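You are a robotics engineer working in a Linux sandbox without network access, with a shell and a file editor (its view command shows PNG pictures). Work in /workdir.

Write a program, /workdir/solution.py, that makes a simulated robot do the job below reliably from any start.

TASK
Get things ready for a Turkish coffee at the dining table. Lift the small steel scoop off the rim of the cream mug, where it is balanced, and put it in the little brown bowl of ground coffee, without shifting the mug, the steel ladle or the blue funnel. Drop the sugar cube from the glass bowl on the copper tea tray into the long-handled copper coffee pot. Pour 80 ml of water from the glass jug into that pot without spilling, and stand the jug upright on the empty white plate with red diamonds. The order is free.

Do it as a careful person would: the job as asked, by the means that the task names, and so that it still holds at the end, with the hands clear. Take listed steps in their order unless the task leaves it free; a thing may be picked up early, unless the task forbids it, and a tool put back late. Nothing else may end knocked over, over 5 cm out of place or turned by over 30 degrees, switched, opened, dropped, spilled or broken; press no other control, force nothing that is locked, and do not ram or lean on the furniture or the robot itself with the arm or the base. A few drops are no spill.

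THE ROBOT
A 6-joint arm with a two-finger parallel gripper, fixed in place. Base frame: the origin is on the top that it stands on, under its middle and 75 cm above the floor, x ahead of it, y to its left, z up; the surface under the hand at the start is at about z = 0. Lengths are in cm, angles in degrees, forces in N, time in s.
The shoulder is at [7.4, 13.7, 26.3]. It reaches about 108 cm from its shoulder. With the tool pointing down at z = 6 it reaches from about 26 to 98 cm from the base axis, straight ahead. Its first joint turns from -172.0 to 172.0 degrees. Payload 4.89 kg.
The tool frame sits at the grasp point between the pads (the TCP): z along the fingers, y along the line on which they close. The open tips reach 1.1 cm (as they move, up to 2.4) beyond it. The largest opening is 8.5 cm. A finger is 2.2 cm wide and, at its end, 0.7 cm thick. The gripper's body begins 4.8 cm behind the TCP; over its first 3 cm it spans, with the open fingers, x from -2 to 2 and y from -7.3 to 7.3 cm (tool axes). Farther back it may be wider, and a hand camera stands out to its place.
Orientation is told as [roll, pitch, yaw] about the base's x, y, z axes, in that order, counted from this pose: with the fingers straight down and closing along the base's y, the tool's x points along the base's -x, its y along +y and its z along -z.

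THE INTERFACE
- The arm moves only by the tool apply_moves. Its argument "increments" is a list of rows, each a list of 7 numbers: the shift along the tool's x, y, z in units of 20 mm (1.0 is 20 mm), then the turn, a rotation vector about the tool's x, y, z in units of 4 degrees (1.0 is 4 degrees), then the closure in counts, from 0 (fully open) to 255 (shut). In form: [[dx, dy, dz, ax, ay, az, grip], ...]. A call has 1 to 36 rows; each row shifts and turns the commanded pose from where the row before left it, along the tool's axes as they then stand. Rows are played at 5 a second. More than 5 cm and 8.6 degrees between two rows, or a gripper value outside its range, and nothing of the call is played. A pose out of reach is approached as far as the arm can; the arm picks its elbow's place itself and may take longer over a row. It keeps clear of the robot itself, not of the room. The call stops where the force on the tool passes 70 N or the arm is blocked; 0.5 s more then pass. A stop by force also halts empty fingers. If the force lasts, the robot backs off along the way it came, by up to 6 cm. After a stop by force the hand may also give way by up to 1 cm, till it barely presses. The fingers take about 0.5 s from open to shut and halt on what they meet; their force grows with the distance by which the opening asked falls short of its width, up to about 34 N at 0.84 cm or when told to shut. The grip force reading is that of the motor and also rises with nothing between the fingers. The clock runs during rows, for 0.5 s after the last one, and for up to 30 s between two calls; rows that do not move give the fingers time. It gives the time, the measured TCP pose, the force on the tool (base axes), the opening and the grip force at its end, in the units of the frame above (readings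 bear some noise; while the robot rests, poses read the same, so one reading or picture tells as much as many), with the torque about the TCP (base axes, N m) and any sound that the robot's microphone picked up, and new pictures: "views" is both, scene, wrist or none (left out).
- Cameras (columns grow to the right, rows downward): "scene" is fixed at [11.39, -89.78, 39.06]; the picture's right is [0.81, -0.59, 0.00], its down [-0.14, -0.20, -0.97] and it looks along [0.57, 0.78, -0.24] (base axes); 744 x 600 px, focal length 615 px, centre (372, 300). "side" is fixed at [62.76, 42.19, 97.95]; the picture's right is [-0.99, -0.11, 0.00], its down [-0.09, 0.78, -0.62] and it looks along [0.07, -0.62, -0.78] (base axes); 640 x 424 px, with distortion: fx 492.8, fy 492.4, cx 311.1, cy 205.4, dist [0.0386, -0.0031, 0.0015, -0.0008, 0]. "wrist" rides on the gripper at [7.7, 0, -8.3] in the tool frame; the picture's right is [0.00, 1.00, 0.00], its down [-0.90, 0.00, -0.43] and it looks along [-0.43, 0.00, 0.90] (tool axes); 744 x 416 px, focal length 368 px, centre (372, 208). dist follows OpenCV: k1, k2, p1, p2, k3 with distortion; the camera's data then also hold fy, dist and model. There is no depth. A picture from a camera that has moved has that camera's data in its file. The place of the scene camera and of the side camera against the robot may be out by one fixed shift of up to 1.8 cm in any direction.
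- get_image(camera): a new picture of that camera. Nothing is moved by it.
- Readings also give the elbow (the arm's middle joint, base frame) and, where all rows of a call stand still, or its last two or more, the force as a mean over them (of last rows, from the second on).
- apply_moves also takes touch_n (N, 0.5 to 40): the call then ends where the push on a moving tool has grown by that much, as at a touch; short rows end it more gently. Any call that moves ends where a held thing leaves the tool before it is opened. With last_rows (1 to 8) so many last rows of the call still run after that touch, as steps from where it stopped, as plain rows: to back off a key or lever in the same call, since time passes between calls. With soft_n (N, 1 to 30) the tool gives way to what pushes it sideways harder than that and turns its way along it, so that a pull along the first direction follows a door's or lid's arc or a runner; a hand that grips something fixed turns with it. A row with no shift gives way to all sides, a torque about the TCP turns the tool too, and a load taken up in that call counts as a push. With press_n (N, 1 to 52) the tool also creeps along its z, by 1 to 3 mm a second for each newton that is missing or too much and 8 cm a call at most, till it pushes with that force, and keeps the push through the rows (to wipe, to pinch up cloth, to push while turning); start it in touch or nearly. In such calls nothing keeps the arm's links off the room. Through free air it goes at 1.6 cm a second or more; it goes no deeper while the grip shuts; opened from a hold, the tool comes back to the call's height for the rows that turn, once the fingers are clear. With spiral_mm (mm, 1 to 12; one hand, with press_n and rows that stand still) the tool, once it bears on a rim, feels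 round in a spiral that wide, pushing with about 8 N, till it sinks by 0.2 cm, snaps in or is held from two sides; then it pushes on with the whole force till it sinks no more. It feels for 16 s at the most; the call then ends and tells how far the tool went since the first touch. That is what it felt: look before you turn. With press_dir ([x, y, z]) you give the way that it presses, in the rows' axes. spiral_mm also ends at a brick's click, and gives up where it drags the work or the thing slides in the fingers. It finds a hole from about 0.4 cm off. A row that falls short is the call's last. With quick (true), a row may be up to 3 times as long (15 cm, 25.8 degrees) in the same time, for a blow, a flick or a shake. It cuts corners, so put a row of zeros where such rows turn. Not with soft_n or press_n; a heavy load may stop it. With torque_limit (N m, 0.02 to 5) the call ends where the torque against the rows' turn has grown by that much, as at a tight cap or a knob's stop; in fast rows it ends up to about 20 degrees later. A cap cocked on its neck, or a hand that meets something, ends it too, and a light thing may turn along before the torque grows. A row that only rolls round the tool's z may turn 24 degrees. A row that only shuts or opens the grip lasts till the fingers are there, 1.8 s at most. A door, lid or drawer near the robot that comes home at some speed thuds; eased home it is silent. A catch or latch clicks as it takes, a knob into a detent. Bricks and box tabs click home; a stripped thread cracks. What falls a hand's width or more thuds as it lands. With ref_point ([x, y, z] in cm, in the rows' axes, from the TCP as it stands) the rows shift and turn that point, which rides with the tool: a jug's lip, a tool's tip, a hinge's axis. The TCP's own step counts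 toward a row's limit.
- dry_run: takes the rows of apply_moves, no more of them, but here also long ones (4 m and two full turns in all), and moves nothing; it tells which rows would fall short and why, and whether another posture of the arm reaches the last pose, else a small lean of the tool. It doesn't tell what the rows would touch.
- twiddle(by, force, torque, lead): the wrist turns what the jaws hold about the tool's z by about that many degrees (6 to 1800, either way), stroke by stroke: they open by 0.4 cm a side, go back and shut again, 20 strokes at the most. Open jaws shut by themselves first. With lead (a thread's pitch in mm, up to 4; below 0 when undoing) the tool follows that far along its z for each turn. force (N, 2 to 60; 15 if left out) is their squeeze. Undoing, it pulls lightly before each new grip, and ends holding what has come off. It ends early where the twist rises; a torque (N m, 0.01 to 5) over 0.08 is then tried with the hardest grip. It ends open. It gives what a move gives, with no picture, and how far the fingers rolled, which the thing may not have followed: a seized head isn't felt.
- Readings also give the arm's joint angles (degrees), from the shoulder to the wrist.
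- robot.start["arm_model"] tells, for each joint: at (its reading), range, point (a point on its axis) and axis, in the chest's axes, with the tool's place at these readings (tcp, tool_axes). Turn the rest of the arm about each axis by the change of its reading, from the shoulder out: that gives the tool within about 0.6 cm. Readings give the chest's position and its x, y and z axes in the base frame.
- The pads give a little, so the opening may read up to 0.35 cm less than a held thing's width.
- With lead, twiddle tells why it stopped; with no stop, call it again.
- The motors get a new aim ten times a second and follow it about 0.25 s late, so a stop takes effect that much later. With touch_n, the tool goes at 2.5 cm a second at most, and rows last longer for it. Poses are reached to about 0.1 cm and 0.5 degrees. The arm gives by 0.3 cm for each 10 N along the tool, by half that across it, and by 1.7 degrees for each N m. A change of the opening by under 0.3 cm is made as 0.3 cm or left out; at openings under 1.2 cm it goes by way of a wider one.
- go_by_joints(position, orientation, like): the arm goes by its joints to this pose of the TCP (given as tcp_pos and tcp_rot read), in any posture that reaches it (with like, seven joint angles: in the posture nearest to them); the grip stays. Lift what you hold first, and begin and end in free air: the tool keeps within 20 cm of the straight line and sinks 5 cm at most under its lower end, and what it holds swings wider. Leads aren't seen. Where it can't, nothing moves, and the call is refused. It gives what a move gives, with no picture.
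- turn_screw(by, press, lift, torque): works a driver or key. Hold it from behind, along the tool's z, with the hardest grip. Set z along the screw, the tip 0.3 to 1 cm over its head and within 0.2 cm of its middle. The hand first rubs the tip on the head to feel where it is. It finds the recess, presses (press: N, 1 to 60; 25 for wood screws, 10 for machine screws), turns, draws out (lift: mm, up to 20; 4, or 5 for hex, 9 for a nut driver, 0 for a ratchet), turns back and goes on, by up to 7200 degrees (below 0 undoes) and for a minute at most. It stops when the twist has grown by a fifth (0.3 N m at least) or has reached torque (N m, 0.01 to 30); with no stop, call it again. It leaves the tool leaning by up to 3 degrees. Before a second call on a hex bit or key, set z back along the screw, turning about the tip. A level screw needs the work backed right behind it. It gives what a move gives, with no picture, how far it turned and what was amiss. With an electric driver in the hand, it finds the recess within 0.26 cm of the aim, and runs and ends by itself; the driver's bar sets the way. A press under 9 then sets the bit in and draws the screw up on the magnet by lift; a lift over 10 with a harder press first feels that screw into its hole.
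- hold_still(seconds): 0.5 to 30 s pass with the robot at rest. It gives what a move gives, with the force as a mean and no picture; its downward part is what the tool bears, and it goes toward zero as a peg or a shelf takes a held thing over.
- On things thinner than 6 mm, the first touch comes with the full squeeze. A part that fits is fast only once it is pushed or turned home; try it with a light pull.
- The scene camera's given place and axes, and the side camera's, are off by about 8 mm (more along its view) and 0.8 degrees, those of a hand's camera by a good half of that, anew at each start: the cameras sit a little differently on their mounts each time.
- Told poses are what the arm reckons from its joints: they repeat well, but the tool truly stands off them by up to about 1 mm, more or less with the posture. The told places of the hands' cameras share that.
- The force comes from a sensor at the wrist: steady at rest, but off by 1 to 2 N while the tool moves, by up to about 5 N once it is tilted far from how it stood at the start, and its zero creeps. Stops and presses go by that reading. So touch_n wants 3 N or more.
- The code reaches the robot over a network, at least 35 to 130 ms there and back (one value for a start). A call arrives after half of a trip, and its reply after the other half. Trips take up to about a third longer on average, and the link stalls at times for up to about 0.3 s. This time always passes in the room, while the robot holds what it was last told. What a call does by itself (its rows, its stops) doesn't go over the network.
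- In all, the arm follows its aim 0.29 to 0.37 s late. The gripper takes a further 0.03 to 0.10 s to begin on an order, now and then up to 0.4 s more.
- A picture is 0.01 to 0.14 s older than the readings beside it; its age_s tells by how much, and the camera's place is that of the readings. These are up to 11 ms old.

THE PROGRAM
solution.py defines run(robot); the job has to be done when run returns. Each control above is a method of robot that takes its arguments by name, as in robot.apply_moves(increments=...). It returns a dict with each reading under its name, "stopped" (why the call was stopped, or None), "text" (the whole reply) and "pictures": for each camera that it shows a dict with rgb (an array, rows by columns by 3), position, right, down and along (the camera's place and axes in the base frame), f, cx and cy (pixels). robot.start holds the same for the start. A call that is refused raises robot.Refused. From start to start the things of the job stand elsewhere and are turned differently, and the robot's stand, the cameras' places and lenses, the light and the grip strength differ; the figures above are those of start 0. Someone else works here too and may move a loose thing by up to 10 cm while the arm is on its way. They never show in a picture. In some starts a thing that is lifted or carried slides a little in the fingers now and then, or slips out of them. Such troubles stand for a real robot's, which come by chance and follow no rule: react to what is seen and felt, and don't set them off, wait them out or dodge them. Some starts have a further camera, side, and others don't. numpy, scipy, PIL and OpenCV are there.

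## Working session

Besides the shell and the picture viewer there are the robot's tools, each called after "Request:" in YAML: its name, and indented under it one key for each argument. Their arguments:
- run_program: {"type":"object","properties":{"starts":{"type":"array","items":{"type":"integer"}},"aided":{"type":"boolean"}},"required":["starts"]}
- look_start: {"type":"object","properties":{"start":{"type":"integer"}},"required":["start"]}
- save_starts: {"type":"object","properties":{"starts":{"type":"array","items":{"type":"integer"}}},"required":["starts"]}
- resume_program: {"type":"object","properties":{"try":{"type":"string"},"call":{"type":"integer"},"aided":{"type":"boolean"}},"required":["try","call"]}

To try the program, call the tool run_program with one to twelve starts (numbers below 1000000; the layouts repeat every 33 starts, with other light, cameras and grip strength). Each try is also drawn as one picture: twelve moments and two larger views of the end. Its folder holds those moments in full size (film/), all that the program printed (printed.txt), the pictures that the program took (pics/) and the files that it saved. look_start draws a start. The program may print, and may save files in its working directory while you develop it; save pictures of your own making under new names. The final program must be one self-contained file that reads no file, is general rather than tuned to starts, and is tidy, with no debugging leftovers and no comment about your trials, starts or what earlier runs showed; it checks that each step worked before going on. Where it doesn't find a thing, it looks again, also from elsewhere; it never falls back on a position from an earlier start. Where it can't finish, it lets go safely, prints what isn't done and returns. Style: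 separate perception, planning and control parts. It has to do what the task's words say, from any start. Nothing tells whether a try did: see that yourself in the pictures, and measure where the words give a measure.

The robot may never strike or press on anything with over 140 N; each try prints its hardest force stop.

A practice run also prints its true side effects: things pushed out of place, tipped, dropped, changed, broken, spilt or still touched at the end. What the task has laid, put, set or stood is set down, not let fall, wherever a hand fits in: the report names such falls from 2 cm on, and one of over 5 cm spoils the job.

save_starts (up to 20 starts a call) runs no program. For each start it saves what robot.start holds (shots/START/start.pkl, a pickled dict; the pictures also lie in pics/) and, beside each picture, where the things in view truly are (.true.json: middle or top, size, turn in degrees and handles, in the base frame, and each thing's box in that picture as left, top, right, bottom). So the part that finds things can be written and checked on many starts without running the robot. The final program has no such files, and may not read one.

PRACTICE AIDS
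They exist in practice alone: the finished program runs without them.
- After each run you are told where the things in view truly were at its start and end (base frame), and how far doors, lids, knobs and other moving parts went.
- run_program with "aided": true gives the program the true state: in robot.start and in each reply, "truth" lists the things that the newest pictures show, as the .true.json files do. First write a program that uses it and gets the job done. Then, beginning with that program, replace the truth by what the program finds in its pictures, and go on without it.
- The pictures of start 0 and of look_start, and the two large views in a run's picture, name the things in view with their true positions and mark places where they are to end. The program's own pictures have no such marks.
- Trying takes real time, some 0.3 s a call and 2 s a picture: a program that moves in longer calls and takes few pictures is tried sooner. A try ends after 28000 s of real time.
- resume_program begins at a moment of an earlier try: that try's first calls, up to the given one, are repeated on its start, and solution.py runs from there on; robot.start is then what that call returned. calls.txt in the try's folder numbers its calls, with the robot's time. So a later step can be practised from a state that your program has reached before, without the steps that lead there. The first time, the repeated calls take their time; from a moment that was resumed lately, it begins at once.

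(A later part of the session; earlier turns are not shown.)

```bash
cd /workdir; wc -l src/*; cat runs/017_start2/notes.txt; for s in 13 16 27 29; do echo == $s; grep -E "TROUBLE|MOVED|found|cpu" runs/017_start$s/notes.txt | cut -c1-170 | head -32; done
```

```text
  102 src/10_head.py
   23 src/15_things.py
  128 src/20_view.py
  102 src/30_find.py
   48 src/32_outline.py
  125 src/34_locate.py
   52 src/36_gauge.py
   71 src/40_kin.py
  279 src/50_plan.py
   91 src/60_arm.py
  351 src/70_job.py
 1372 total
6 pic 1 ule_as_main/_run_code/find_things/calibrate/survey 8.52
9 pic 2 ule_as_main/_run_code/find_things/calibrate/survey 8.52
11 pic 3 ule_as_main/_run_code/find_things/calibrate/survey 8.52
14 pic 4 ule_as_main/_run_code/find_things/calibrate/survey 8.52
17 pic 5 ule_as_main/_run_code/find_things/calibrate/survey 8.52
27 pic 6 odule_as_main/_run_code/find_things/calibrate/look 8.52
30 pic 7 odule_as_main/_run_code/find_things/calibrate/look 8.52
41 pic 8 odule_as_main/_run_code/find_things/calibrate/look 8.52
50 pic 9 _main/_run_code/find_things/find/find/inspect/look 8.52
54 pic 10 _main/_run_code/find_things/find/find/inspect/look 8.52
54 found scoop [100.9  -24.38  10.69] 90 err [-0.1  -0.08  0.79] 0
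64 pic 11 _main/_run_code/find_things/find/find/inspect/look 8.52
64 found bowl [ 82.49 -28.32   0.  ] 0 err [-0.01 -0.02  0.  ] -34
71 pic 12 _main/_run_code/find_things/find/find/inspect/look 8.52
74 pic 13 _main/_run_code/find_things/find/find/inspect/look 8.52
74 found pot [ 76.95 -43.03   0.  ] 179 err [-0.1  -0.03  0.  ] -1
81 pic 14 _main/_run_code/find_things/find/find/inspect/look 8.52
81 found tray [ 46.94 -32.1    0.  ] 0 err [-0.06 -0.1   0.  ] 0
89 pic 15 _main/_run_code/find_things/find/find/inspect/look 8.52
89 found plate [38.47  1.32  0.  ] 0 err [-0.03 -0.08  0.  ] -38
98 pic 16 un_code/pour_water/take_jug/find/find/inspect/look 8.52
101 pic 17 un_code/pour_water/take_jug/find/find/inspect/look 8.52
105 pic 18 un_code/pour_water/take_jug/find/find/inspect/look 8.52
105 found jug [80.87 -8.69  0.  ] 71 err [-0.05  0.03  0.  ] 1
105 level 7.275 onset 66.29
120 pic 19 module_as_main/_run_code/pour_water/take_jug/hover 8.52
120 confirm jug 0.34 [-0.18  0.    0.  ]
134 pic 20 _run_module_as_main/_run_code/pour_water/take_jug 0.48
134    true in tool [-2.24 -2.89  4.06] tilt 1 F [0.5, 0.0, -8.8]
134 inhand 0.26 [0.14 0.21 0.65] [-2.  0.  0.]
141 pic 21 _run_module_as_main/_run_code/pour_water/peek 0.48
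141    true in tool [-2.29 -2.88  4.56] tilt 0 F [0.5, 0.3, -8.5]
141 inhand 0.29 [ 0.21 -0.09  0.28] [-3. -0.  0.]
158 pic 22 _run_module_as_main/_run_code/pour_water/peek 0.48
158    true in tool [-2.16 -2.86  4.84] tilt 1 F [1.0, 0.6, -9.1]
158 inhand 0.29 [-0.21 -0.02 -0.72] [ 1.9 -0.  -0. ]
175 pic 23 _run_module_as_main/_run_code/pour_water/peek 0.44
175    true in tool [-2.1  -2.7   5.33] tilt 2 F [1.2, 0.7, -8.6]
175 inhand 0.3 [ 0.15  0.07 -0.63] [ 0.3 -0.  -0. ]
189 pic 24 _run_module_as_main/_run_code/stand_jug/peek 0.44
189    true in tool [-2.14 -2.82  5.38] tilt 1 F [1.0, 0.8, -9.1]
189 inhand 0.31 [-0.15 -0.03 -1.26] [ 2.7 -0.   0. ]
194 pic 25 _run_module_as_main/_run_code/stand_jug 0.44
194    true in tool [-1.99 -2.75  5.87] tilt 3 F [-0.2, 0.4, -8.3]
194 inhand 0.24 [-0.05  0.13 -1.21] [ 1.9 -0.   0. ]
194 confirm plate 0.24 [-0.17 -0.73  0.  ]
209 pic 26 _run_module_as_main/_run_code/stand_jug/look 8.52
215 pic 27 as_main/_run_code/drop_cube/find/find/inspect/look 8.52
218 pic 28 as_main/_run_code/drop_cube/find/find/inspect/look 8.52
218 found pot [ 76.96 -43.01   0.  ] 179 err [-0.09 -0.01  0.  ] -1
226 pic 29 as_main/_run_code/drop_cube/find/find/inspect/look 8.52
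229 pic 30 as_main/_run_code/drop_cube/find/find/inspect/look 8.52
233 pic 31 as_main/_run_code/drop_cube/find/find/inspect/look 8.52
233 found cube [ 45.99 -39.53   1.9 ] 4 err [-0.11 -0.13  0.4 ] 0
239 pic 32 _run_module_as_main/_run_code/drop_cube/hover 2.89
239 confirm cube 0.8 [-0.04  0.07  0.  ]
251 pic 33 _run_module_as_main/_run_code/drop_cube/hover 1.6
251    true in tool [-0.   -0.03  2.68] tilt 0 F [0.4, 0.5, 0.5]
251 confirm pot 0.44 [0.1  0.05 0.  ]
263 pic 34 _run_module_as_main/_run_code/drop_cube/look 8.52
263 floor change 0.8979554176330566
266 pic 35 as_main/_run_code/put_scoop/find/find/inspect/look 8.52
266 found bowl [ 82.47 -28.35   0.  ] 0 err [-0.03 -0.05  0.  ] -34
270 pic 36 as_main/_run_code/put_scoop/find/find/inspect/look 8.52
274 pic 37 as_main/_run_code/put_scoop/find/find/inspect/look 8.52
274 found scoop [100.95 -24.35  10.84] 90 err [-0.05 -0.05  0.94] 0
291 pic 38 _run_module_as_main/_run_code/put_scoop/hover 3.04
291 confirm scoop 0.54 [-0.14  0.06 -0.  ]
300 pic 39 _run_module_as_main/_run_code/put_scoop 1.04
300    true in tool [4.38 0.12 1.6 ] tilt 9 F [0.5, 0.4, -0.8]
300 inhand scoop 0.65 [0.01 0.22 0.41] [-0.  -2.3 -1.4]
304 pic 40 _run_module_as_main/_run_code/put_scoop 1.04
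304    true in tool [4.46 0.14 1.63] tilt 11 F [1.4, 1.9, -1.0]
304 inhand scoop 0.63 [0.18 0.16 0.49] [-0.1 -7.1 -0.9]
304 confirm bowl 0.37 [-0.06 -0.02  0.  ]
306 pic 41 _run_module_as_main/_run_code/put_scoop 1.04
306    true in tool [4.41 0.16 1.69] tilt 11 F [1.5, 1.8, -0.7]
306 confirm bowl 0.53 [-0.06 -0.11  0.  ]
306 rests True [ 0.06 -0.09 -0.27]
322 pic 42 _run_module_as_main/_run_code/put_scoop/look 8.48
322 scoop in bowl 0.57 [-0.1  -0.96  3.32] [ 0.  8. -4.]
322 cpu 72
== 13
150 TROUBLE the arm fell short of its aim [21.45, 19.13, 28.69] 8.53 [0.1, 0.7, -1.1]
317 TROUBLE the scoop is nowhere to be seen [101.88, -25.37, 20.55] 8.53 [-0.1, 1.8, -0.8]
372 found scoop [101.02 -24.33  10.8 ] 90 err [ 0.02 -0.03  0.9 ] 0
382 found bowl [ 81.73 -21.77   0.  ] 0 err [0.13 0.03 0.  ] 4
393 found pot [ 77.11 -42.98   0.  ] 179 err [0.06 0.02 0.  ] -1
399 found tray [ 46.81 -32.02   0.  ] 0 err [-0.19 -0.02  0.  ] 0
404 found plate [33.99 -6.68  0.  ] 0 err [0.09 0.02 0.  ] 2
416 found jug [83.81  0.73  0.  ] 33 err [0.08 0.04 0.  ] 0
477 TROUBLE the arm fell short of its aim [22.16, 13.11, 27.05] 0.44 [60.6, -11.6, 16.0]
503 MOVED glass jug ([20.8, 16.3, 21.7], 489.5) -> [55.8, 11.3, 8.5] tcp [31.79, -10.38, 23.48]
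503 found plate [33.94 -6.72  0.  ] 0 err [ 0.04 -0.02  0.  ] 2
537 found jug [53.56 10.23  0.  ] 27 err [0.06 0.1  0.  ] 0
557 TROUBLE stopped in row 22: the force on the tool passed its limit at 80 N (the readings are from after the stop); the commanded pose is now the measured one [22.97, 1
605 MOVED glass jug ([21.7, 16.2, 23.1], 563.0) -> [55.6, 11.4, 8.5] tcp [31.86, -10.5, 23.3]
605 found plate [33.95 -6.68  0.  ] 0 err [0.05 0.02 0.  ] 2
616 found jug [53.41 10.22  0.  ] 28 err [0.09 0.03 0.  ] 0
635 TROUBLE stopped in row 22: the force on the tool passed its limit at 79 N (the readings are from after the stop); the commanded pose is now the measured one [23.06, 1
684 MOVED glass jug ([21.6, 16.1, 23.5], 641.2) -> [55.4, 11.5, 8.5] tcp [31.86, -10.42, 23.2]
684 found plate [33.92 -6.71  0.  ] 0 err [ 0.02 -0.01  0.  ] 2
695 found jug [53.2  10.24  0.  ] 29 err [ 0.06 -0.01  0.  ] 0
714 TROUBLE stopped in row 22: the force on the tool passed its limit at 79 N (the readings are from after the stop); the commanded pose is now the measured one [23.04, 1
766 MOVED glass jug ([21.6, 16.1, 23.5], 720.6) -> [54.9, 11.6, 8.5] tcp [72.8, -42.72, 19.67]
769 found pot [ 77.07 -42.98   0.  ] 179 err [0.02 0.02 0.  ] -1
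784 found cube [ 46.15 -39.4    2.  ] 4 err [0.05 0.   0.5 ] 0
819 found bowl [ 81.7  -21.77   0.  ] 0 err [0.1  0.03 0.  ] 4
827 found scoop [100.98 -24.32  10.76] 90 err [-0.02 -0.02  0.86] 0
881 cpu 169
== 16
53 found scoop [100.43 -19.88  10.68] 95 err [-0.07  0.02  0.78] 0
63 found bowl [ 79.35 -17.4    0.  ] 0 err [-0.05  0.1   0.  ] 21
73 found pot [ 76.93 -42.84   0.  ] 179 err [-0.12  0.16  0.  ] -1
80 found tray [ 46.97 -31.89   0.  ] 0 err [-0.03  0.11  0.  ] 0
89 found plate [35.42  3.72  0.  ] 0 err [-0.08  0.12  0.  ] 9
104 found jug [72.66 -0.21  0.  ] -5 err [-0.07  0.07  0.  ] 0
192 TROUBLE the arm fell short of its aim [39.59, 4.78, 16.23] 0.8 [1.4, -3.3, 23.7]
219 MOVED glass jug ([37.3, 2.5, 9.5], 194.5) -> [75.8, 0.7, 8.5] tcp [38.64, 3.24, 22.51]
219 found plate [35.57  3.92  0.  ] 0 err [-0.03  0.12  0.  ] 9
229 found jug [73.28  1.04  0.  ] -6 err [0.05 0.07 0.  ] 0
248 TROUBLE the arm fell short of its aim [17.2, 20.15, 24.67] 0.51 [0.6, -0.5, -9.2]
303 MOVED glass jug ([13.8, 18.7, 21.0], 257.1) -> [75.7, 0.7, 8.5] tcp [39.74, 2.79, 23.29]
303 found plate [35.59  3.92  0.  ] 0 err [-0.01  0.12  0.  ] 9
313 found jug [73.14  1.12  0.  ] -8 err [0.   0.11 0.  ] -1
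370 found pot [ 76.95 -42.94   0.  ] 179 err [-0.1   0.06  0.  ] -1
382 found cube [ 46.03 -39.36   1.97] 3 err [-0.07  0.04  0.47] -1
414 found bowl [ 79.4  -17.43   0.  ] 0 err [-0.    0.07  0.  ] 21
421 found scoop [100.42 -19.92  10.64] 95 err [-0.08 -0.02  0.74] 0
468 cpu 70
== 27
48 found scoop [ 31.69 -25.86  10.71] -45 err [0.09 0.04 0.81] 0
57 found bowl [ 54.45 -18.41   0.  ] 0 err [-0.05 -0.01  0.  ] -21
67 found pot [35.35  4.22  0.  ] 46 err [-0.02 -0.06  0.  ] 1
75 found tray [64.19 17.66  0.  ] 0 err [-0.11 -0.04  0.  ] -45
83 found plate [98.14  0.73  0.  ] 0 err [-0.06 -0.07  0.  ] 10
97 found jug [ 75.64 -28.02   0.  ] -129 err [-0.02 -0.    0.  ] 1
144 TROUBLE the pot can't be seen past the jug [39.33, -5.58, 25.7] 0.48 [1.3, 0.2, -9.6]
184 MOVED glass jug ([40.0, -9.0, 21.5], 144.3) -> [74.0, -29.8, 8.5] tcp [74.45, -23.89, 28.54]
191 found jug [ 75.59 -27.86   0.  ] -128 err [-0.03 -0.06  0.  ] 1
245 TROUBLE the pot can't be seen past the jug [39.21, -5.62, 25.76] 0.48 [0.0, 0.1, -9.9]
290 MOVED glass jug ([42.8, -6.1, 21.6], 245.1) -> [74.1, -30.2, 8.5] tcp [71.93, -30.37, 28.53]
297 found jug [ 75.62 -28.28   0.  ] -127 err [-0.06 -0.11  0.  ] 1
344 TROUBLE the pot can't be seen past the jug [39.23, -5.73, 25.75] 0.53 [0.3, -0.4, -9.7]
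383 MOVED glass jug ([39.9, -9.1, 21.6], 344.3) -> [74.0, -30.3, 8.5] tcp [74.46, -24.23, 28.52]
389 found jug [ 75.43 -28.27   0.  ] -127 err [-0.12 -0.03  0.  ] 0
479 found pot [35.35  4.19  0.  ] 46 err [-0.03 -0.08  0.  ] 1
491 found cube [59.78 23.54  2.03] 48 err [ 0.08 -0.06  0.53] -1
522 found bowl [ 54.43 -18.51   0.  ] 0 err [-0.07 -0.11  0.  ] -21
529 found scoop [ 31.61 -25.96  10.69] -45 err [ 0.01 -0.06  0.79] 0
567 cpu 85
== 29
52 found scoop [ 32.88 -12.44  10.69] 132 err [-0.02 -0.04  0.79] 0
61 found bowl [45.69 -4.13  0.  ] 0 err [-0.11 -0.13  0.  ] -8
70 found pot [42.38 11.2   0.  ] 46 err [ 0.   -0.08  0.  ] 1
77 found tray [71.38 24.73  0.  ] 0 err [-0.02 -0.07  0.  ] -45
85 found plate [102.21  13.42   0.  ] 0 err [-0.09 -0.08  0.  ] 27
98 found jug [ 64.93 -12.45   0.  ] -134 err [-0.1  -0.07  0.  ] 1
116 TROUBLE the fingers missed the jug [65.65, -16.79, 12.92] 0.92 [-1.8, 2.5, 3.7]
142 found jug [ 65.26 -12.74   0.  ] -139 err [-0.09 -0.13  0.  ] 0
161 TROUBLE the fingers missed the jug [61.02, -11.69, 12.93] 0.92 [3.8, 0.0, 2.6]
186 found jug [ 65.06 -13.11   0.  ] -146 err [-0.08 -0.15  0.  ] 0
193 TROUBLE the fingers missed the jug [61.01, -11.72, 12.96] 0.92 [3.3, -0.1, 1.5]
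218 found jug [ 64.77 -13.63   0.  ] -153 err [-0.14 -0.06  0.  ] 1
228 TROUBLE the fingers missed the jug [60.98, -11.6, 12.91] 0.96 [2.9, -0.9, 0.4]
249 found plate [102.2   13.38   0.  ] 0 err [-0.1  -0.12  0.  ] 27
260 found jug [ 64.49 -14.02   0.  ] -160 err [-0.03 -0.1   0.  ] 0
267 TROUBLE the fingers missed the jug [63.4, -18.15, 12.95] 0.96 [2.6, 1.9, 2.9]
290 found plate [102.21  13.4    0.  ] 0 err [-0.09 -0.1   0.  ] 27
300 found jug [ 64.16 -14.09   0.  ] -156 err [-0.1  -0.04  0.  ] 0
305 TROUBLE the fingers missed the jug [60.49, -11.9, 12.99] 0.92 [3.9, 0.7, 2.0]
326 found plate [102.19  13.39   0.  ] 0 err [-0.11 -0.11  0.  ] 27
337 found jug [ 63.89 -14.43   0.  ] -161 err [-0.07 -0.03  0.  ] 1
342 TROUBLE the fingers missed the jug [60.52, -11.95, 12.96] 0.92 [-1.3, 0.2, 3.9]
363 found plate [102.21  13.38   0.  ] 0 err [-0.09 -0.12  0.  ] 27
373 found jug [ 64.14 -14.11   0.  ] -157 err [-0.03 -0.11  0.  ] 0
377 TROUBLE the fingers met something on their way into the jug [60.46, -11.87, 12.92] 3.56 [0.9, -0.2, 0.1]
398 found pot [42.37 11.19  0.  ] 46 err [-0.01 -0.09  0.  ] 1
411 found cube [66.78 30.52  2.17] 48 err [-0.02 -0.08  0.67] -1
438 TROUBLE there is no free way for the arm [39.19, 8.06, 20.5] 8.52 [0.9, 0.0, -1.2]
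438 TROUBLE there is no free way for the arm [39.18, 8.08, 21.97] 8.52 [0.6, -0.7, -0.8]
442 TROUBLE there is no free way for the arm [39.18, 8.08, 21.97] 8.52 [0.6, -0.7, -0.8]
446 TROUBLE there is no free way for the arm [39.17, 8.08, 22.07] 8.52 [1.2, -0.8, -1.0]
449 cpu 101
```

```bash
cd /workdir && for s in 2 3 4 7 13 16 27 29; do echo $s $(stat -c '%w %y' runs/017_start$s runs/017_start$s/notes.txt runs/017_start$s/film.png $(ls runs/017_start$s/pics/* | head -1) | cut -c12-19,48-55 | tr '\n' ' '); done; for s in 3 4 13 16 27; do echo == $s; grep -B1 -A1 -E "true in tool" runs/017_start$s/notes.txt | grep -v '^--' | sed 's/.*run_code\///' | paste -sd' ' | sed 's/ \(pour_water\|stand_jug\|drop_cube\|put_scoop\|let_go\)/\n\1/g' | sed 's/  */ /g' | cut -c1-175 | head -19; done
```

```text
2 04:27:4504:48:07 04:27:4704:47:25 04:48:0600:00:00 04:27:4600:00:00
3 04:29:2704:48:16 04:29:2904:47:21 04:48:1600:00:00 04:29:2800:00:00
4 04:27:5204:47:57 04:27:5304:47:18 04:47:5700:00:00 04:27:5300:00:00
7 04:29:2904:30:44 04:29:3104:30:20 04:30:4400:00:00 04:29:3000:00:00
13 04:27:4705:34:19 04:27:4905:30:05 05:34:1900:00:00 04:27:4800:00:00
16 04:29:3604:58:46 04:29:3704:57:39 04:58:4600:00:00 04:29:3700:00:00
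27 04:29:3405:03:10 04:29:3505:02:03 05:03:1000:00:00 04:29:3400:00:00
29 04:27:4804:52:10 04:27:5004:51:16 04:52:1000:00:00 04:27:4900:00:00
== 3
pour_water/take_jug 0.49 120 true in tool [ 2.02 -2.87 4.21] tilt 1 F [0.3, 0.3, -9.2] 120 inhand 0.28 [0.17 0.16 0.05] [ 0.8 -0. 0. ]
pour_water/peek 0.49 130 true in tool [ 2.01 -2.99 4.16] tilt 1 F [0.2, 0.6, -8.6] 130 inhand 0.28 [ 0.16 -0.1 0.24] [-0.6 0. 0. ]
pour_water/peek 0.49 147 true in tool [ 2.01 -2.93 4.18] tilt 1 F [0.7, -0.4, -8.5] 147 inhand 0.28 [ 0.15 -0.09 0.26] [-0.7 0. -0. ]
pour_water/peek 0.49 164 true in tool [ 2.02 -2.88 4.79] tilt 0 F [0.7, -0.1, -9.2] 164 inhand 0.26 [ 0.03 -0.2 -0.29] [-2. 0. 0.]
stand_jug/peek 0.43 176 true in tool [ 2.08 -2.81 5.33] tilt 1 F [0.4, 0.0, -8.8] 176 inhand 0.27 [ 0.23 0.08 -0.88] [ 0.8 0. -0. ]
stand_jug 0.43 181 true in tool [ 2.06 -2.82 5.37] tilt 1 F [0.5, 0.0, -8.4] 181 inhand 0.25 [ 0.21 0.05 -0.94] [ 1. -0. 0.]
drop_cube/hover 1.59 235 true in tool [-0.31 0.03 2.53] tilt 1 F [0.1, -0.1, 0.1] 235 confirm pot 0.48 [0.11 0.09 0. ]
put_scoop 1.05 282 true in tool [4.32 0.16 1.67] tilt 9 F [0.6, -0.1, -1.0] 282 inhand scoop 0.6 [0.06 0.21 0.34] [-0. -2.6 -1.1]
put_scoop 1.05 287 true in tool [4.29 0.14 1.7 ] tilt 11 F [0.5, 0.6, 0.3] 287 inhand scoop 0.59 [ 0.4 -0.07 0.19] [ 0. -10.2 0.4]
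put_scoop 1.05 288 true in tool [4.31 0.17 1.68] tilt 11 F [0.6, 0.3, -0.1] 288 confirm bowl 0.6 [-0.06 -0.02 0. ]
== 4
pour_water/take_jug 0.47 127 true in tool [ 2.07 -3.02 4.35] tilt 0 F [-0.3, -0.2, -8.3] 127 inhand 0.43 [ 0.15 0.13 -0.15] [-0. 0. 0.]
pour_water/peek 0.47 136 true in tool [ 1.96 -2.99 4.32] tilt 1 F [-0.5, 0.1, -8.3] 136 inhand 0.35 [-0.05 0.13 0.21] [-1.8 0. 0. ]
pour_water/peek 0.47 153 true in tool [ 1.96 -3.06 4.34] tilt 1 F [0.2, -0.1, -8.8] 153 inhand 0.37 [-0.02 0.06 0.13] [-2.1 0. 0. ]
pour_water/peek 0.47 170 true in tool [ 1.94 -3.08 4.32] tilt 1 F [0.0, 0.3, -8.3] 170 inhand 0.35 [-0.03 0.1 0.21] [-2. 0. -0.]
stand_jug/peek 0.47 183 true in tool [ 2.02 -2.9 4.34] tilt 1 F [-0.2, -0.3, -8.4] 183 inhand 0.42 [0.11 0.13 0.23] [-1.6 -0. 0. ]
stand_jug 0.47 188 true in tool [ 1.97 -2.85 4.31] tilt 0 F [-0.7, -0.2, -8.3] 188 inhand 0.38 [-0.05 0.09 0.2 ] [-1.9 0. 0. ]
drop_cube/hover 1.58 246 true in tool [-0.2 0.12 2.37] tilt 0 F [-0.8, 0.1, 0.9] 246 confirm pot 0.52 [0.19 0.04 0. ]
put_scoop 1.04 296 true in tool [4.81 0.19 1.26] tilt 9 F [0.2, -0.7, -0.9] 296 inhand scoop 0.68 [-0.21 0.2 0.42] [-0. -0.8 -1.9]
put_scoop 1.04 300 true in tool [4.74 0.15 1.2 ] tilt 11 F [1.2, -2.6, -1.1] 300 inhand scoop 0.74 [0.01 0.11 0.39] [-0.1 -5. -1.7]
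put_scoop 1.04 302 true in tool [4.79 0.16 1.23] tilt 11 F [1.0, -2.8, -1.2] 302 confirm bowl 0.71 [-0.05 -0.06 0. ]
== 13
pour_water/take_jug 0.48 435 true in tool [ 2.13 -3.03 3.85] tilt 1 F [0.2, 0.1, -10.4] 435 inhand 0.31 [-0.16 0.11 0.98] [-5.8 0. 0. ]
pour_water/peek 0.48 443 true in tool [ 2.08 -2.83 4.57] tilt 1 F [0.2, 0.8, -8.7] 443 inhand 0.25 [ 0.28 0.12 -0.42] [ 0.7 -0. 0. ]
pour_water/peek 0.48 460 true in tool [ 2.1 -2.91 4.58] tilt 1 F [0.5, 0.3, -9.4] 460 inhand 0.26 [ 0.16 0.13 -0.66] [ 1.9 -0. 0. ]
pour_water/peek 0.48 477 true in tool [ 2.09 -2.81 4.84] tilt 1 F [0.6, 0.3, -9.7] 477 inhand 0.28 [ 0.25 -0.07 -0.47] [-2.1 0. 0. ]
let_go 0.44 490 true in tool [ 2.15 -2.81 5.3 ] tilt 0 F [60.6, -11.6, 16.0] 503 MOVED glass jug ([20.8, 16.3, 21.7], 489.5) -> [55.8, 11.3, 8.5] tcp [31.79, -10.38, 23.48]
stand_jug/take_jug 0.48 557 true in tool [ 2. -2.95 4.21] tilt 1 F [0.2, 0.4, -10.0] 557 inhand 0.25 [ 0.16 -0.13 -0.06] [-2. -0. 0.]
let_go 0.48 563 true in tool [ 1.96 -2.89 4.39] tilt 1 F [14.1, 2.0, -9.3] 605 MOVED glass jug ([21.7, 16.2, 23.1], 563.0) -> [55.6, 11.4, 8.5] tcp [31.86, -10.5, 23.3]
stand_jug/take_jug 0.61 635 true in tool [ 1.88 -2.96 3.53] tilt 2 F [0.1, 0.3, -10.0] 635 inhand 0.31 [-0.03 0.07 1.04] [-1.3 -0. -0. ]
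let_go 0.61 641 true in tool [ 1.85 -2.9 3.8 ] tilt 1 F [13.1, 0.7, -9.0] 684 MOVED glass jug ([21.6, 16.1, 23.5], 641.2) -> [55.4, 11.5, 8.5] tcp [31.86, -10.42, 23.2]
stand_jug/take_jug 0.53 714 true in tool [ 1.93 -3.06 3.57] tilt 2 F [0.3, 0.9, -9.6] 714 inhand 0.31 [0.17 0.12 0.98] [-1.2 0. -0. ]
let_go 0.53 721 true in tool [ 1.93 -2.95 3.73] tilt 1 F [13.0, 1.0, -9.5] 766 MOVED glass jug ([21.6, 16.1, 23.5], 720.6) -> [54.9, 11.6, 8.5] tcp [72.8, -42.72, 19.67]
drop_cube/hover 1.6 803 true in tool [-0.01 -0.06 2.47] tilt 1 F [0.3, -0.3, 0.2] 803 confirm pot 0.58 [0.13 0.03 0. ]
put_scoop 1.05 855 true in tool [4.5 0.13 1.18] tilt 9 F [0.2, 1.4, -0.4] 855 inhand scoop 0.7 [-0.03 0.13 0.34] [ 0. 1.3 -2.6]
put_scoop 1.05 859 true in tool [4.5 0.08 1.27] tilt 11 F [1.2, -0.1, 0.4] 859 inhand scoop 0.62 [ 0.23 -0.05 0.06] [-0.1 -6.2 -1.1]
put_scoop 1.01 861 true in tool [ 4.53 -0.01 1.19] tilt 15 F [1.2, -0.1, 0.3] 861 confirm bowl 0.7 [-0.13 -0.09 0. ]
== 16
pour_water/take_jug 0.48 129 true in tool [-2.18 -2.91 4.31] tilt 1 F [0.0, 0.1, -9.9] 129 inhand 0.22 [0.05 0. 0.04] [-0.8 0. 0. ]
pour_water/peek 0.48 137 true in tool [-2.08 -2.8 4.94] tilt 1 F [-0.1, -0.1, -9.1] 137 inhand 0.22 [ 0.16 0.09 -0.33] [-1.3 0. 0. ]
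pour_water/peek 0.48 154 true in tool [-2.1 -2.77 4.94] tilt 1 F [0.1, 0.1, -9.1] 154 inhand 0.24 [ 0.21 0.11 -0.61] [ 0.5 -0. -0. ]
pour_water/peek 0.48 172 true in tool [-1.95 -2.82 5.21] tilt 2 F [-0.2, 0.0, -8.9] 172 inhand 0.3 [ 0.25 -0.07 -0.61] [-1.3 -0. 0. ]
stand_jug/peek 0.58 186 true in tool [-1.74 -2.16 6.61] tilt 9 F [0.2, -0.5, -8.6] 186 inhand 0.26 [-0.45 -0.01 0.57] [ 0.6 -0. -0. ]
stand_jug 0.48 192 true in tool [-2.01 -1.84 7.43] tilt 9 F [-0.4, 0.2, -8.2] 192 inhand 0.18 [-0.11 -0.02 -5. ] [1.3 0. 0. ]
let_go 0.8 194 true in tool [-1.8 -2.73 6.71] tilt 0 F [1.4, -3.3, 23.7] 219 MOVED glass jug ([37.3, 2.5, 9.5], 194.5) -> [75.8, 0.7, 8.5] tcp [38.64, 3.24, 22.51]
stand_jug/take_jug 0.51 248 true in tool [-2.31 -2.99 3.52] tilt 1 F [0.1, -0.3, -9.6] 248 inhand 0.1 [ 0.06 -0.06 -1.06] [-2. 0. 0.]
let_go 0.51 257 true in tool [-2.31 -2.99 3.58] tilt 1 F [0.6, -0.5, -9.2] 303 MOVED glass jug ([13.8, 18.7, 21.0], 257.1) -> [75.7, 0.7, 8.5] tcp [39.74, 2.79, 23.29]
stand_jug/take_jug 0.48 330 true in tool [-2.1 -2.96 3.86] tilt 1 F [-0.5, -0.6, -9.3] 330 inhand 0.24 [-0.34 -0.13 0.55] [-3.1 -0. 0. ]
stand_jug/peek 0.48 340 true in tool [-2.15 -2.94 3.91] tilt 1 F [0.6, -1.1, -8.6] 340 inhand 0.3 [-0.42 -0.07 0.59] [-3.1 -0. 0. ]
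stand_jug 0.48 345 true in tool [-1.82 -2.88 4.26] tilt 2 F [-1.4, -0.6, -8.4] 345 inhand 0.28 [-0.05 0.36 1.04] [-3.1 -0. 0. ]
drop_cube/hover 1.6 399 true in tool [ 0.28 -0.08 2.34] tilt 0 F [0.2, -0.8, 0.4] 399 confirm pot 0.52 [0.19 0.02 0. ]
put_scoop 1.02 445 true in tool [4.59 0.01 1.27] tilt 9 F [0.3, 0.4, -2.1] 445 inhand scoop 0.7 [-0.04 -0.1 -0.59] [ 0.1 4.5 -3.1]
put_scoop 1.02 449 true in tool [4.59 0.02 1.31] tilt 11 F [-0.4, 1.0, -0.8] 449 inhand scoop 0.69 [0.05 0.14 0.6 ] [-0.1 -5.7 -1.5]
put_scoop 1.02 450 true in tool [4.57 0.08 1.31] tilt 11 F [-0.1, 0.4, 0.5] 450 confirm bowl 0.59 [-0.15 -0.1 0. ]
== 27
pour_water/take_jug 0.48 125 true in tool [ 1.86 -3.01 4.13] tilt 1 F [0.9, 0.4, -9.8] 125 inhand 0.26 [ 0.09 -0.24 0.41] [-3.3 0. -0. ]
pour_water/peek 0.48 131 true in tool [ 1.95 -2.98 4.14] tilt 1 F [1.2, 0.1, -9.6]
pour_water/peek 0.48 134 true in tool [ 1.92 -2.96 4.07] tilt 1 F [0.5, 0.3, -9.8]
pour_water/peek 0.48 137 true in tool [ 1.88 -3.01 4.1 ] tilt 1 F [1.0, -0.2, -10.5]
pour_water/peek 0.48 139 true in tool [ 1.83 -2.96 4.14] tilt 1 F [1.1, 0.0, -10.4]
pour_water/peek 0.48 142 true in tool [ 1.84 -2.94 4.11] tilt 1 F [1.3, 1.0, -8.4]
pour_water/peek 0.48 144 true in tool [ 1.93 -2.98 4.15] tilt 1 F [1.3, 0.2, -9.6] 144 TROUBLE the pot can't be seen past the jug [39.33, -5.58, 25.7] 0.48 [1.3, 0.2, -9.6]
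let_go 0.48 144 true in tool [ 1.93 -2.98 4.15] tilt 1 F [1.3, 0.2, -9.6] 184 MOVED glass jug ([40.0, -9.0, 21.5], 144.3) -> [74.0, -29.8, 8.5] tcp [74.45, -23.89, 28.54]
pour_water/take_jug 0.53 218 true in tool [-2.16 -2.94 4.1 ] tilt 1 F [0.7, 0.4, -9.9] 218 inhand 0.21 [-0.03 -0.14 0.13] [-0.9 -0. -0. ]
pour_water/peek 0.48 232 true in tool [-2.2 -3.05 4.04] tilt 1 F [0.6, -0.4, -10.1]
pour_water/peek 0.48 235 true in tool [-2.22 -2.94 4.08] tilt 1 F [-1.0, -0.1, -9.7]
pour_water/peek 0.48 238 true in tool [-2.12 -2.98 4.12] tilt 1 F [0.9, 0.3, -9.4]
pour_water/peek 0.48 240 true in tool [-2.2 -2.96 4.04] tilt 1 F [0.3, -0.3, -10.1]
pour_water/peek 0.48 243 true in tool [-2.19 -3. 4.11] tilt 1 F [0.3, 0.6, -9.7]
pour_water/peek 0.48 245 true in tool [-2.19 -2.97 4.1 ] tilt 1 F [0.0, 0.1, -9.9] 245 TROUBLE the pot can't be seen past the jug [39.21, -5.62, 25.76] 0.48 [0.0, 0.1, -9.9]
let_go 0.48 245 true in tool [-2.19 -2.97 4.1 ] tilt 1 F [0.0, 0.1, -9.9] 290 MOVED glass jug ([42.8, -6.1, 21.6], 245.1) -> [74.1, -30.2, 8.5] tcp [71.93, -30.37, 28.53]
pour_water/take_jug 0.53 325 true in tool [ 1.91 -2.95 4.16] tilt 1 F [1.1, 0.6, -9.2] 325 inhand 0.28 [ 0.14 -0.37 0.18] [-2.8 -0. 0. ]
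pour_water/peek 0.53 331 true in tool [ 1.83 -2.98 4.1 ] tilt 1 F [0.0, -0.5, -9.9]
pour_water/peek 0.53 334 true in tool [ 1.78 -2.87 4.13] tilt 1 F [0.5, 1.0, -9.8]
```

```bash
cd /workdir; ls; wc -l src/*.py dev/*.py; cat src/10_head.py src/15_things.py src/20_view.py
```

```text
dev
mk.sh
mont.py
pics
runs
shots
solution.py
src
start0
tt.py
v
   102 src/10_head.py
    23 src/15_things.py
   128 src/20_view.py
   102 src/30_find.py
    48 src/32_outline.py
   125 src/34_locate.py
    52 src/36_gauge.py
    71 src/40_kin.py
   279 src/50_plan.py
    91 src/60_arm.py
   351 src/70_job.py
    85 dev/base0.py
    58 dev/cal0.py
    12 dev/crop.py
    15 dev/d1.py
     5 dev/dry.py
    30 dev/e1.py
    16 dev/e10.py
     4 dev/e11.py
    18 dev/e2.py
    21 dev/e3.py
    35 dev/e4.py
    31 dev/e5.py
    42 dev/e6.py
    91 dev/e7.py
    15 dev/e8.py
    77 dev/e9.py
    16 dev/empty.py
    11 dev/film.py
    15 dev/load.py
    46 dev/log.py
    19 dev/m1.py
    14 dev/mont.py
    15 dev/p1.py
    44 dev/tmp_arm.py
    13 dev/truth.py
     8 dev/vol.py
  2128 total
"""Gets things ready for a Turkish coffee: sugar and water into the pot, jug onto the plate, scoop into the bowl.

Parts: geometry, perception (pictures -> places), planning (places -> arm paths), control (paths -> robot calls)
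and the job itself. Lengths are in cm, angles in degrees, forces in N, volumes in ml.
"""
from dataclasses import dataclass

import cv2
import numpy as np
from scipy.ndimage import gaussian_filter1d
from scipy.optimize import brentq, least_squares
from scipy.spatial.transform import Rotation


class Trouble(Exception):
    """A step could not be done as planned."""


# ======================================================================================================================
# Geometry
# ======================================================================================================================

UP = np.array([0.0, 0.0, 1.0])
TOOL_DOWN = np.diag([-1.0, 1.0, -1.0])


def unit(v):
    v = np.asarray(v, float)
    return v / np.linalg.norm(v)


def heading(deg):
    """Level unit vector(s) at this compass angle."""
    a = np.radians(deg)
    return np.stack([np.cos(a), np.sin(a), np.zeros_like(a)], -1)


def bearing(v):
    return float(np.degrees(np.arctan2(v[1], v[0])))


def wrap(deg, period=360.0):
    return (deg + period / 2) % period - period / 2


def at_height(p, z):
    return np.array([p[0], p[1], z], float)


def apart(a, b):
    """Level distance."""
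    return float(np.hypot(a[0] - b[0], a[1] - b[1]))


def turn(axis, deg):
    return cv2.Rodrigues(unit(axis) * np.radians(deg))[0]


def turn_between(a, b):
    """Rotation vector in degrees, in the axes of a, that takes orientation a to b."""
    return np.degrees(Rotation.from_matrix(a.T @ b).as_rotvec())


def tool_axes(z, y):
    """The orientation with the fingers along z, closing as nearly as possible along y."""
    z = unit(z)
    y = unit(y - z * np.dot(y, z))
    return np.column_stack([np.cross(y, z), y, z])


def eased(count):
    """Fractions of a way, from rest to rest."""
    return (1 - np.cos(np.pi * np.arange(1, count + 1) / count)) / 2


@dataclass
class Pose:
    p: np.ndarray
    R: np.ndarray

    @property
    def yaw(self):
        return bearing(self.R[:, 0])

    def world(self, local):
        return self.p + np.asarray(local, float) @ self.R.T

    def local(self, world):
        return (np.asarray(world, float) - self.p) @ self.R

    def shifted(self, by):
        return Pose(self.p + by, self.R)

    def then(self, other):
        return Pose(self.world(other.p), self.R @ other.R)

    def inverse(self):
        return Pose(-self.p @ self.R, self.R.T)


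def upright(p, yaw=0.0):
    return Pose(np.asarray(p, float), turn(UP, yaw))


# ======================================================================================================================
# The things of the job
# ======================================================================================================================

# A round thing's frame lies in the middle of its foot, with x toward its handle.
# The jug's wall has ten flats, and a corner under the handle.
JUG_PROFILE = np.array([(4.8, 0), (5.2, 2.5), (5.4, 5), (5.2, 8), (4.8, 11), (4.4, 14.5), (4.8, 17.1)])  # radius, z
JUG_HANDLE = np.array([(6.5, 14.4), (8.3, 14.2), (10, 14), (9.9, 11.5), (9.8, 9), (9.6, 6.6), (7.5, 5.9)])
JUG_RIM, JUG_HEIGHT = JUG_PROFILE[-1]
POT_RIM, POT_HEIGHT, POT_BELLY, POT_INSIDE, POT_FLOOR = 3.55, 8.3, 4.1, 3.9, 0.08
MUG_RIM, MUG_HEIGHT = 3.9, 9.9
BOWL_RIM, BOWL_HEIGHT = 4.4, 2.9
PLATE_RIM, PLATE_HEIGHT, PLATE_FLOOR = 8.5, 2.5, 1.0
TRAY_RIM, TRAY_HEIGHT, TEA_GLASS_HEIGHT = 14.5, 2.0, 10.0
# The cube's frame lies in the middle of its top.
CUBE_SIDE, CUBE_HEIGHT, SUGAR_BOWL_FLOOR = 1.6, 1.1, 0.9
# The scoop's frame lies half way along it, in the plane of its cup's rim and its handle's top, with x along the handle.
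SCOOP_CUP, SCOOP_CUP_RIM, SCOOP_CUP_DEPTH, SCOOP_END, SCOOP_HANDLE = -4.35, 2.0, 1.7, 6.55, 0.95
SCOOP_PINCH = 4.7
SCOOP_ON_MUG = Pose(np.array([1.55, 0, 10.65]), turn([0, 1, 0], 8.5))
WATER_WANTED = 80.0


# ======================================================================================================================
# Perception
# ======================================================================================================================

def ramp(value, low, high):
    """0 at low, 1 at high, and flat beyond."""
    return np.clip((value - low) / (high - low), 0, 1)


def blurred(image, sigma):
    return cv2.GaussianBlur(image, (0, 0), sigma)


def grid(centre, reach, step):
    """A square of level points about a centre: rows along y, columns along x."""
    ticks = np.arange(-round(reach / step), round(reach / step) + 1) * step
    return np.stack(np.meshgrid(centre[0] + ticks, centre[1] + ticks), -1)


def lifted(points, z):
    return np.concatenate([points[..., :2], np.full(points.shape[:-1] + (1,), z)], -1)


class View:
    """A picture of the hand's camera, its colours and the camera's pose."""

    def __init__(self, picture, mount):
        axes = np.column_stack([picture[key] for key in ("right", "down", "along")])
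        self.told = Pose(np.array(picture["position"], float), Rotation.from_matrix(axes).as_matrix())
        self.pose = self.told.then(mount)
        self.focal, self.centre = picture["f"], np.array([picture["cx"], picture["cy"]]) - 0.5
        self.logs = np.log(blurred(np.asarray(picture["rgb"], np.float32), 0.6) + 8)
        rows, columns = np.indices(self.logs.shape[:2])
        down, aside = (rows - self.centre[1]) / self.focal, np.abs(columns - self.centre[0]) / self.focal
        under_tip, outward = down - 0.04 - 0.01 * picture["opening"], aside + 0.05 - 0.044 * picture["opening"]
        fingers = (under_tip > 0) & (outward > 0) & (outward < 0.27 + 0.8 * under_tip)
        self.clear = (~fingers).astype(np.float32)

        slope = (cv2.Sobel(self.logs, cv2.CV_32F, 1, 0) + 1j * cv2.Sobel(self.logs, cv2.CV_32F, 0, 1)) / 8
        edges = (slope ** 2).sum(2) / (cv2.dilate((np.abs(slope) ** 2).sum(2), np.ones((3, 3))) + 0.004)
        self.edges = np.dstack([edges.real, edges.imag]) * self.clear[..., None]

        light = self.logs.mean(2)
        pale = np.ptp(self.logs, axis=2) < 0.35
        white = np.median(self.logs[pale & (light >= np.percentile(light[pale], 80))], axis=0)
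        red, green, blue = np.moveaxis(self.logs - white, 2, 0)
        self.light, self.warmth = (red + green + blue) / 3, red - blue
        self.redness, self.yellowness = red - green, green - blue

    def pixels(self, points):
        local = self.pose.local(points)
        return local[..., :2] / np.maximum(local[..., 2:], 1e-3) * self.focal + self.centre

    def hit(self, pixels, z):
        """Where the rays of these pixels meet the level z."""
        rays = lifted((pixels - self.centre) / self.focal, 1.0) @ self.pose.R.T
        return self.pose.p + rays * (z - self.pose.p[2]) / rays[..., 2:]

    def sample(self, image, points):
        """The image's values at a two-dimensional array of points; 0 outside of the picture."""
        at = np.clip(self.pixels(points), -9, 9999).astype(np.float32)
        return cv2.remap(np.asarray(image, np.float32), at, None, cv2.INTER_LINEAR)

    def sees(self, points):
        return self.sample(self.clear, points) > 0.99


def table_matches(views, step=0.15, half=18, search=20):
    """Pairs of pixels (view, pixel, other view, pixel) that show the same patch of the table."""
    points = lifted(grid(np.mean([view.hit(view.centre, 0) for view in views], axis=0), 60, step), 0.0)
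    maps = []
    for view in views:
        top = view.sample(view.light, points)
        seen = cv2.erode(view.sees(points).astype(np.uint8), np.ones((2 * half + 8,) * 2), borderValue=0)
        maps.append((blurred(top, 1.0) - blurred(top, 6.0), seen))
    matches = []
    for i, (first, seen) in enumerate(maps):
        for j, (second, also_seen) in enumerate(maps[:i]):
            for row, column in np.argwhere((seen & also_seen)[::24, ::24]) * 24:
                patch, window = (cv2.getRectSubPix(image, (2 * size + 1,) * 2, (float(column), float(row)))
                                 for image, size in ((first, half), (second, half + search)))
                if patch.std() < 0.04:
                    continue
                likeness = cv2.matchTemplate(window, patch, cv2.TM_CCOEFF_NORMED)
                if likeness[1:-1, 1:-1].max() >= max(0.75, likeness.max()):
                    shift = np.r_[(summit(likeness) - search) * step, 0]
                    matches.append([i, *views[i].pixels(points[row, column]),
                                    j, *views[j].pixels(points[row, column] + shift)])
    return np.array(matches).reshape(-1, 6)


def summit(scores):
    """Column and row of the highest score, between the samples."""
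    row, column = np.unravel_index(np.argmax(scores), scores.shape)
    return np.array([crest(scores[row], column), crest(scores[:, column], row)])


def crest(values, index):
    if not 0 < index < len(values) - 1:
        return float(index)
    before, at, after = values[index - 1:index + 2]
    return index + 0.5 * (before - after) / min(before - 2 * at + after, -1e-12)


def calibrate_mount(views):
    """The small error of the camera's told pose, found by making the views agree on the table's pattern."""
    def remount(x):
        mount = Pose(x[:3], Rotation.from_rotvec(x[3:], degrees=True).as_matrix())
        for view in views:
            view.pose = view.told.then(mount)
        return mount

    def misfit(x):
        remount(x)
        spots = np.zeros((2, len(matches), 3))
        for side, half in enumerate((matches[:, :3], matches[:, 3:])):
            for k, view in enumerate(views):
                spots[side, half[:, 0] == k] = view.hit(half[half[:, 0] == k, 1:], 0.05)
        return np.r_[(spots[0] - spots[1])[:, :2].ravel() / 0.04, x / 0.6]

    error = np.zeros(6)
    for _ in range(2):
        matches = table_matches(views)
        error = least_squares(misfit, error, loss="soft_l1").x
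        error = least_squares(misfit, error, loss="cauchy").x
    return remount(error)
```

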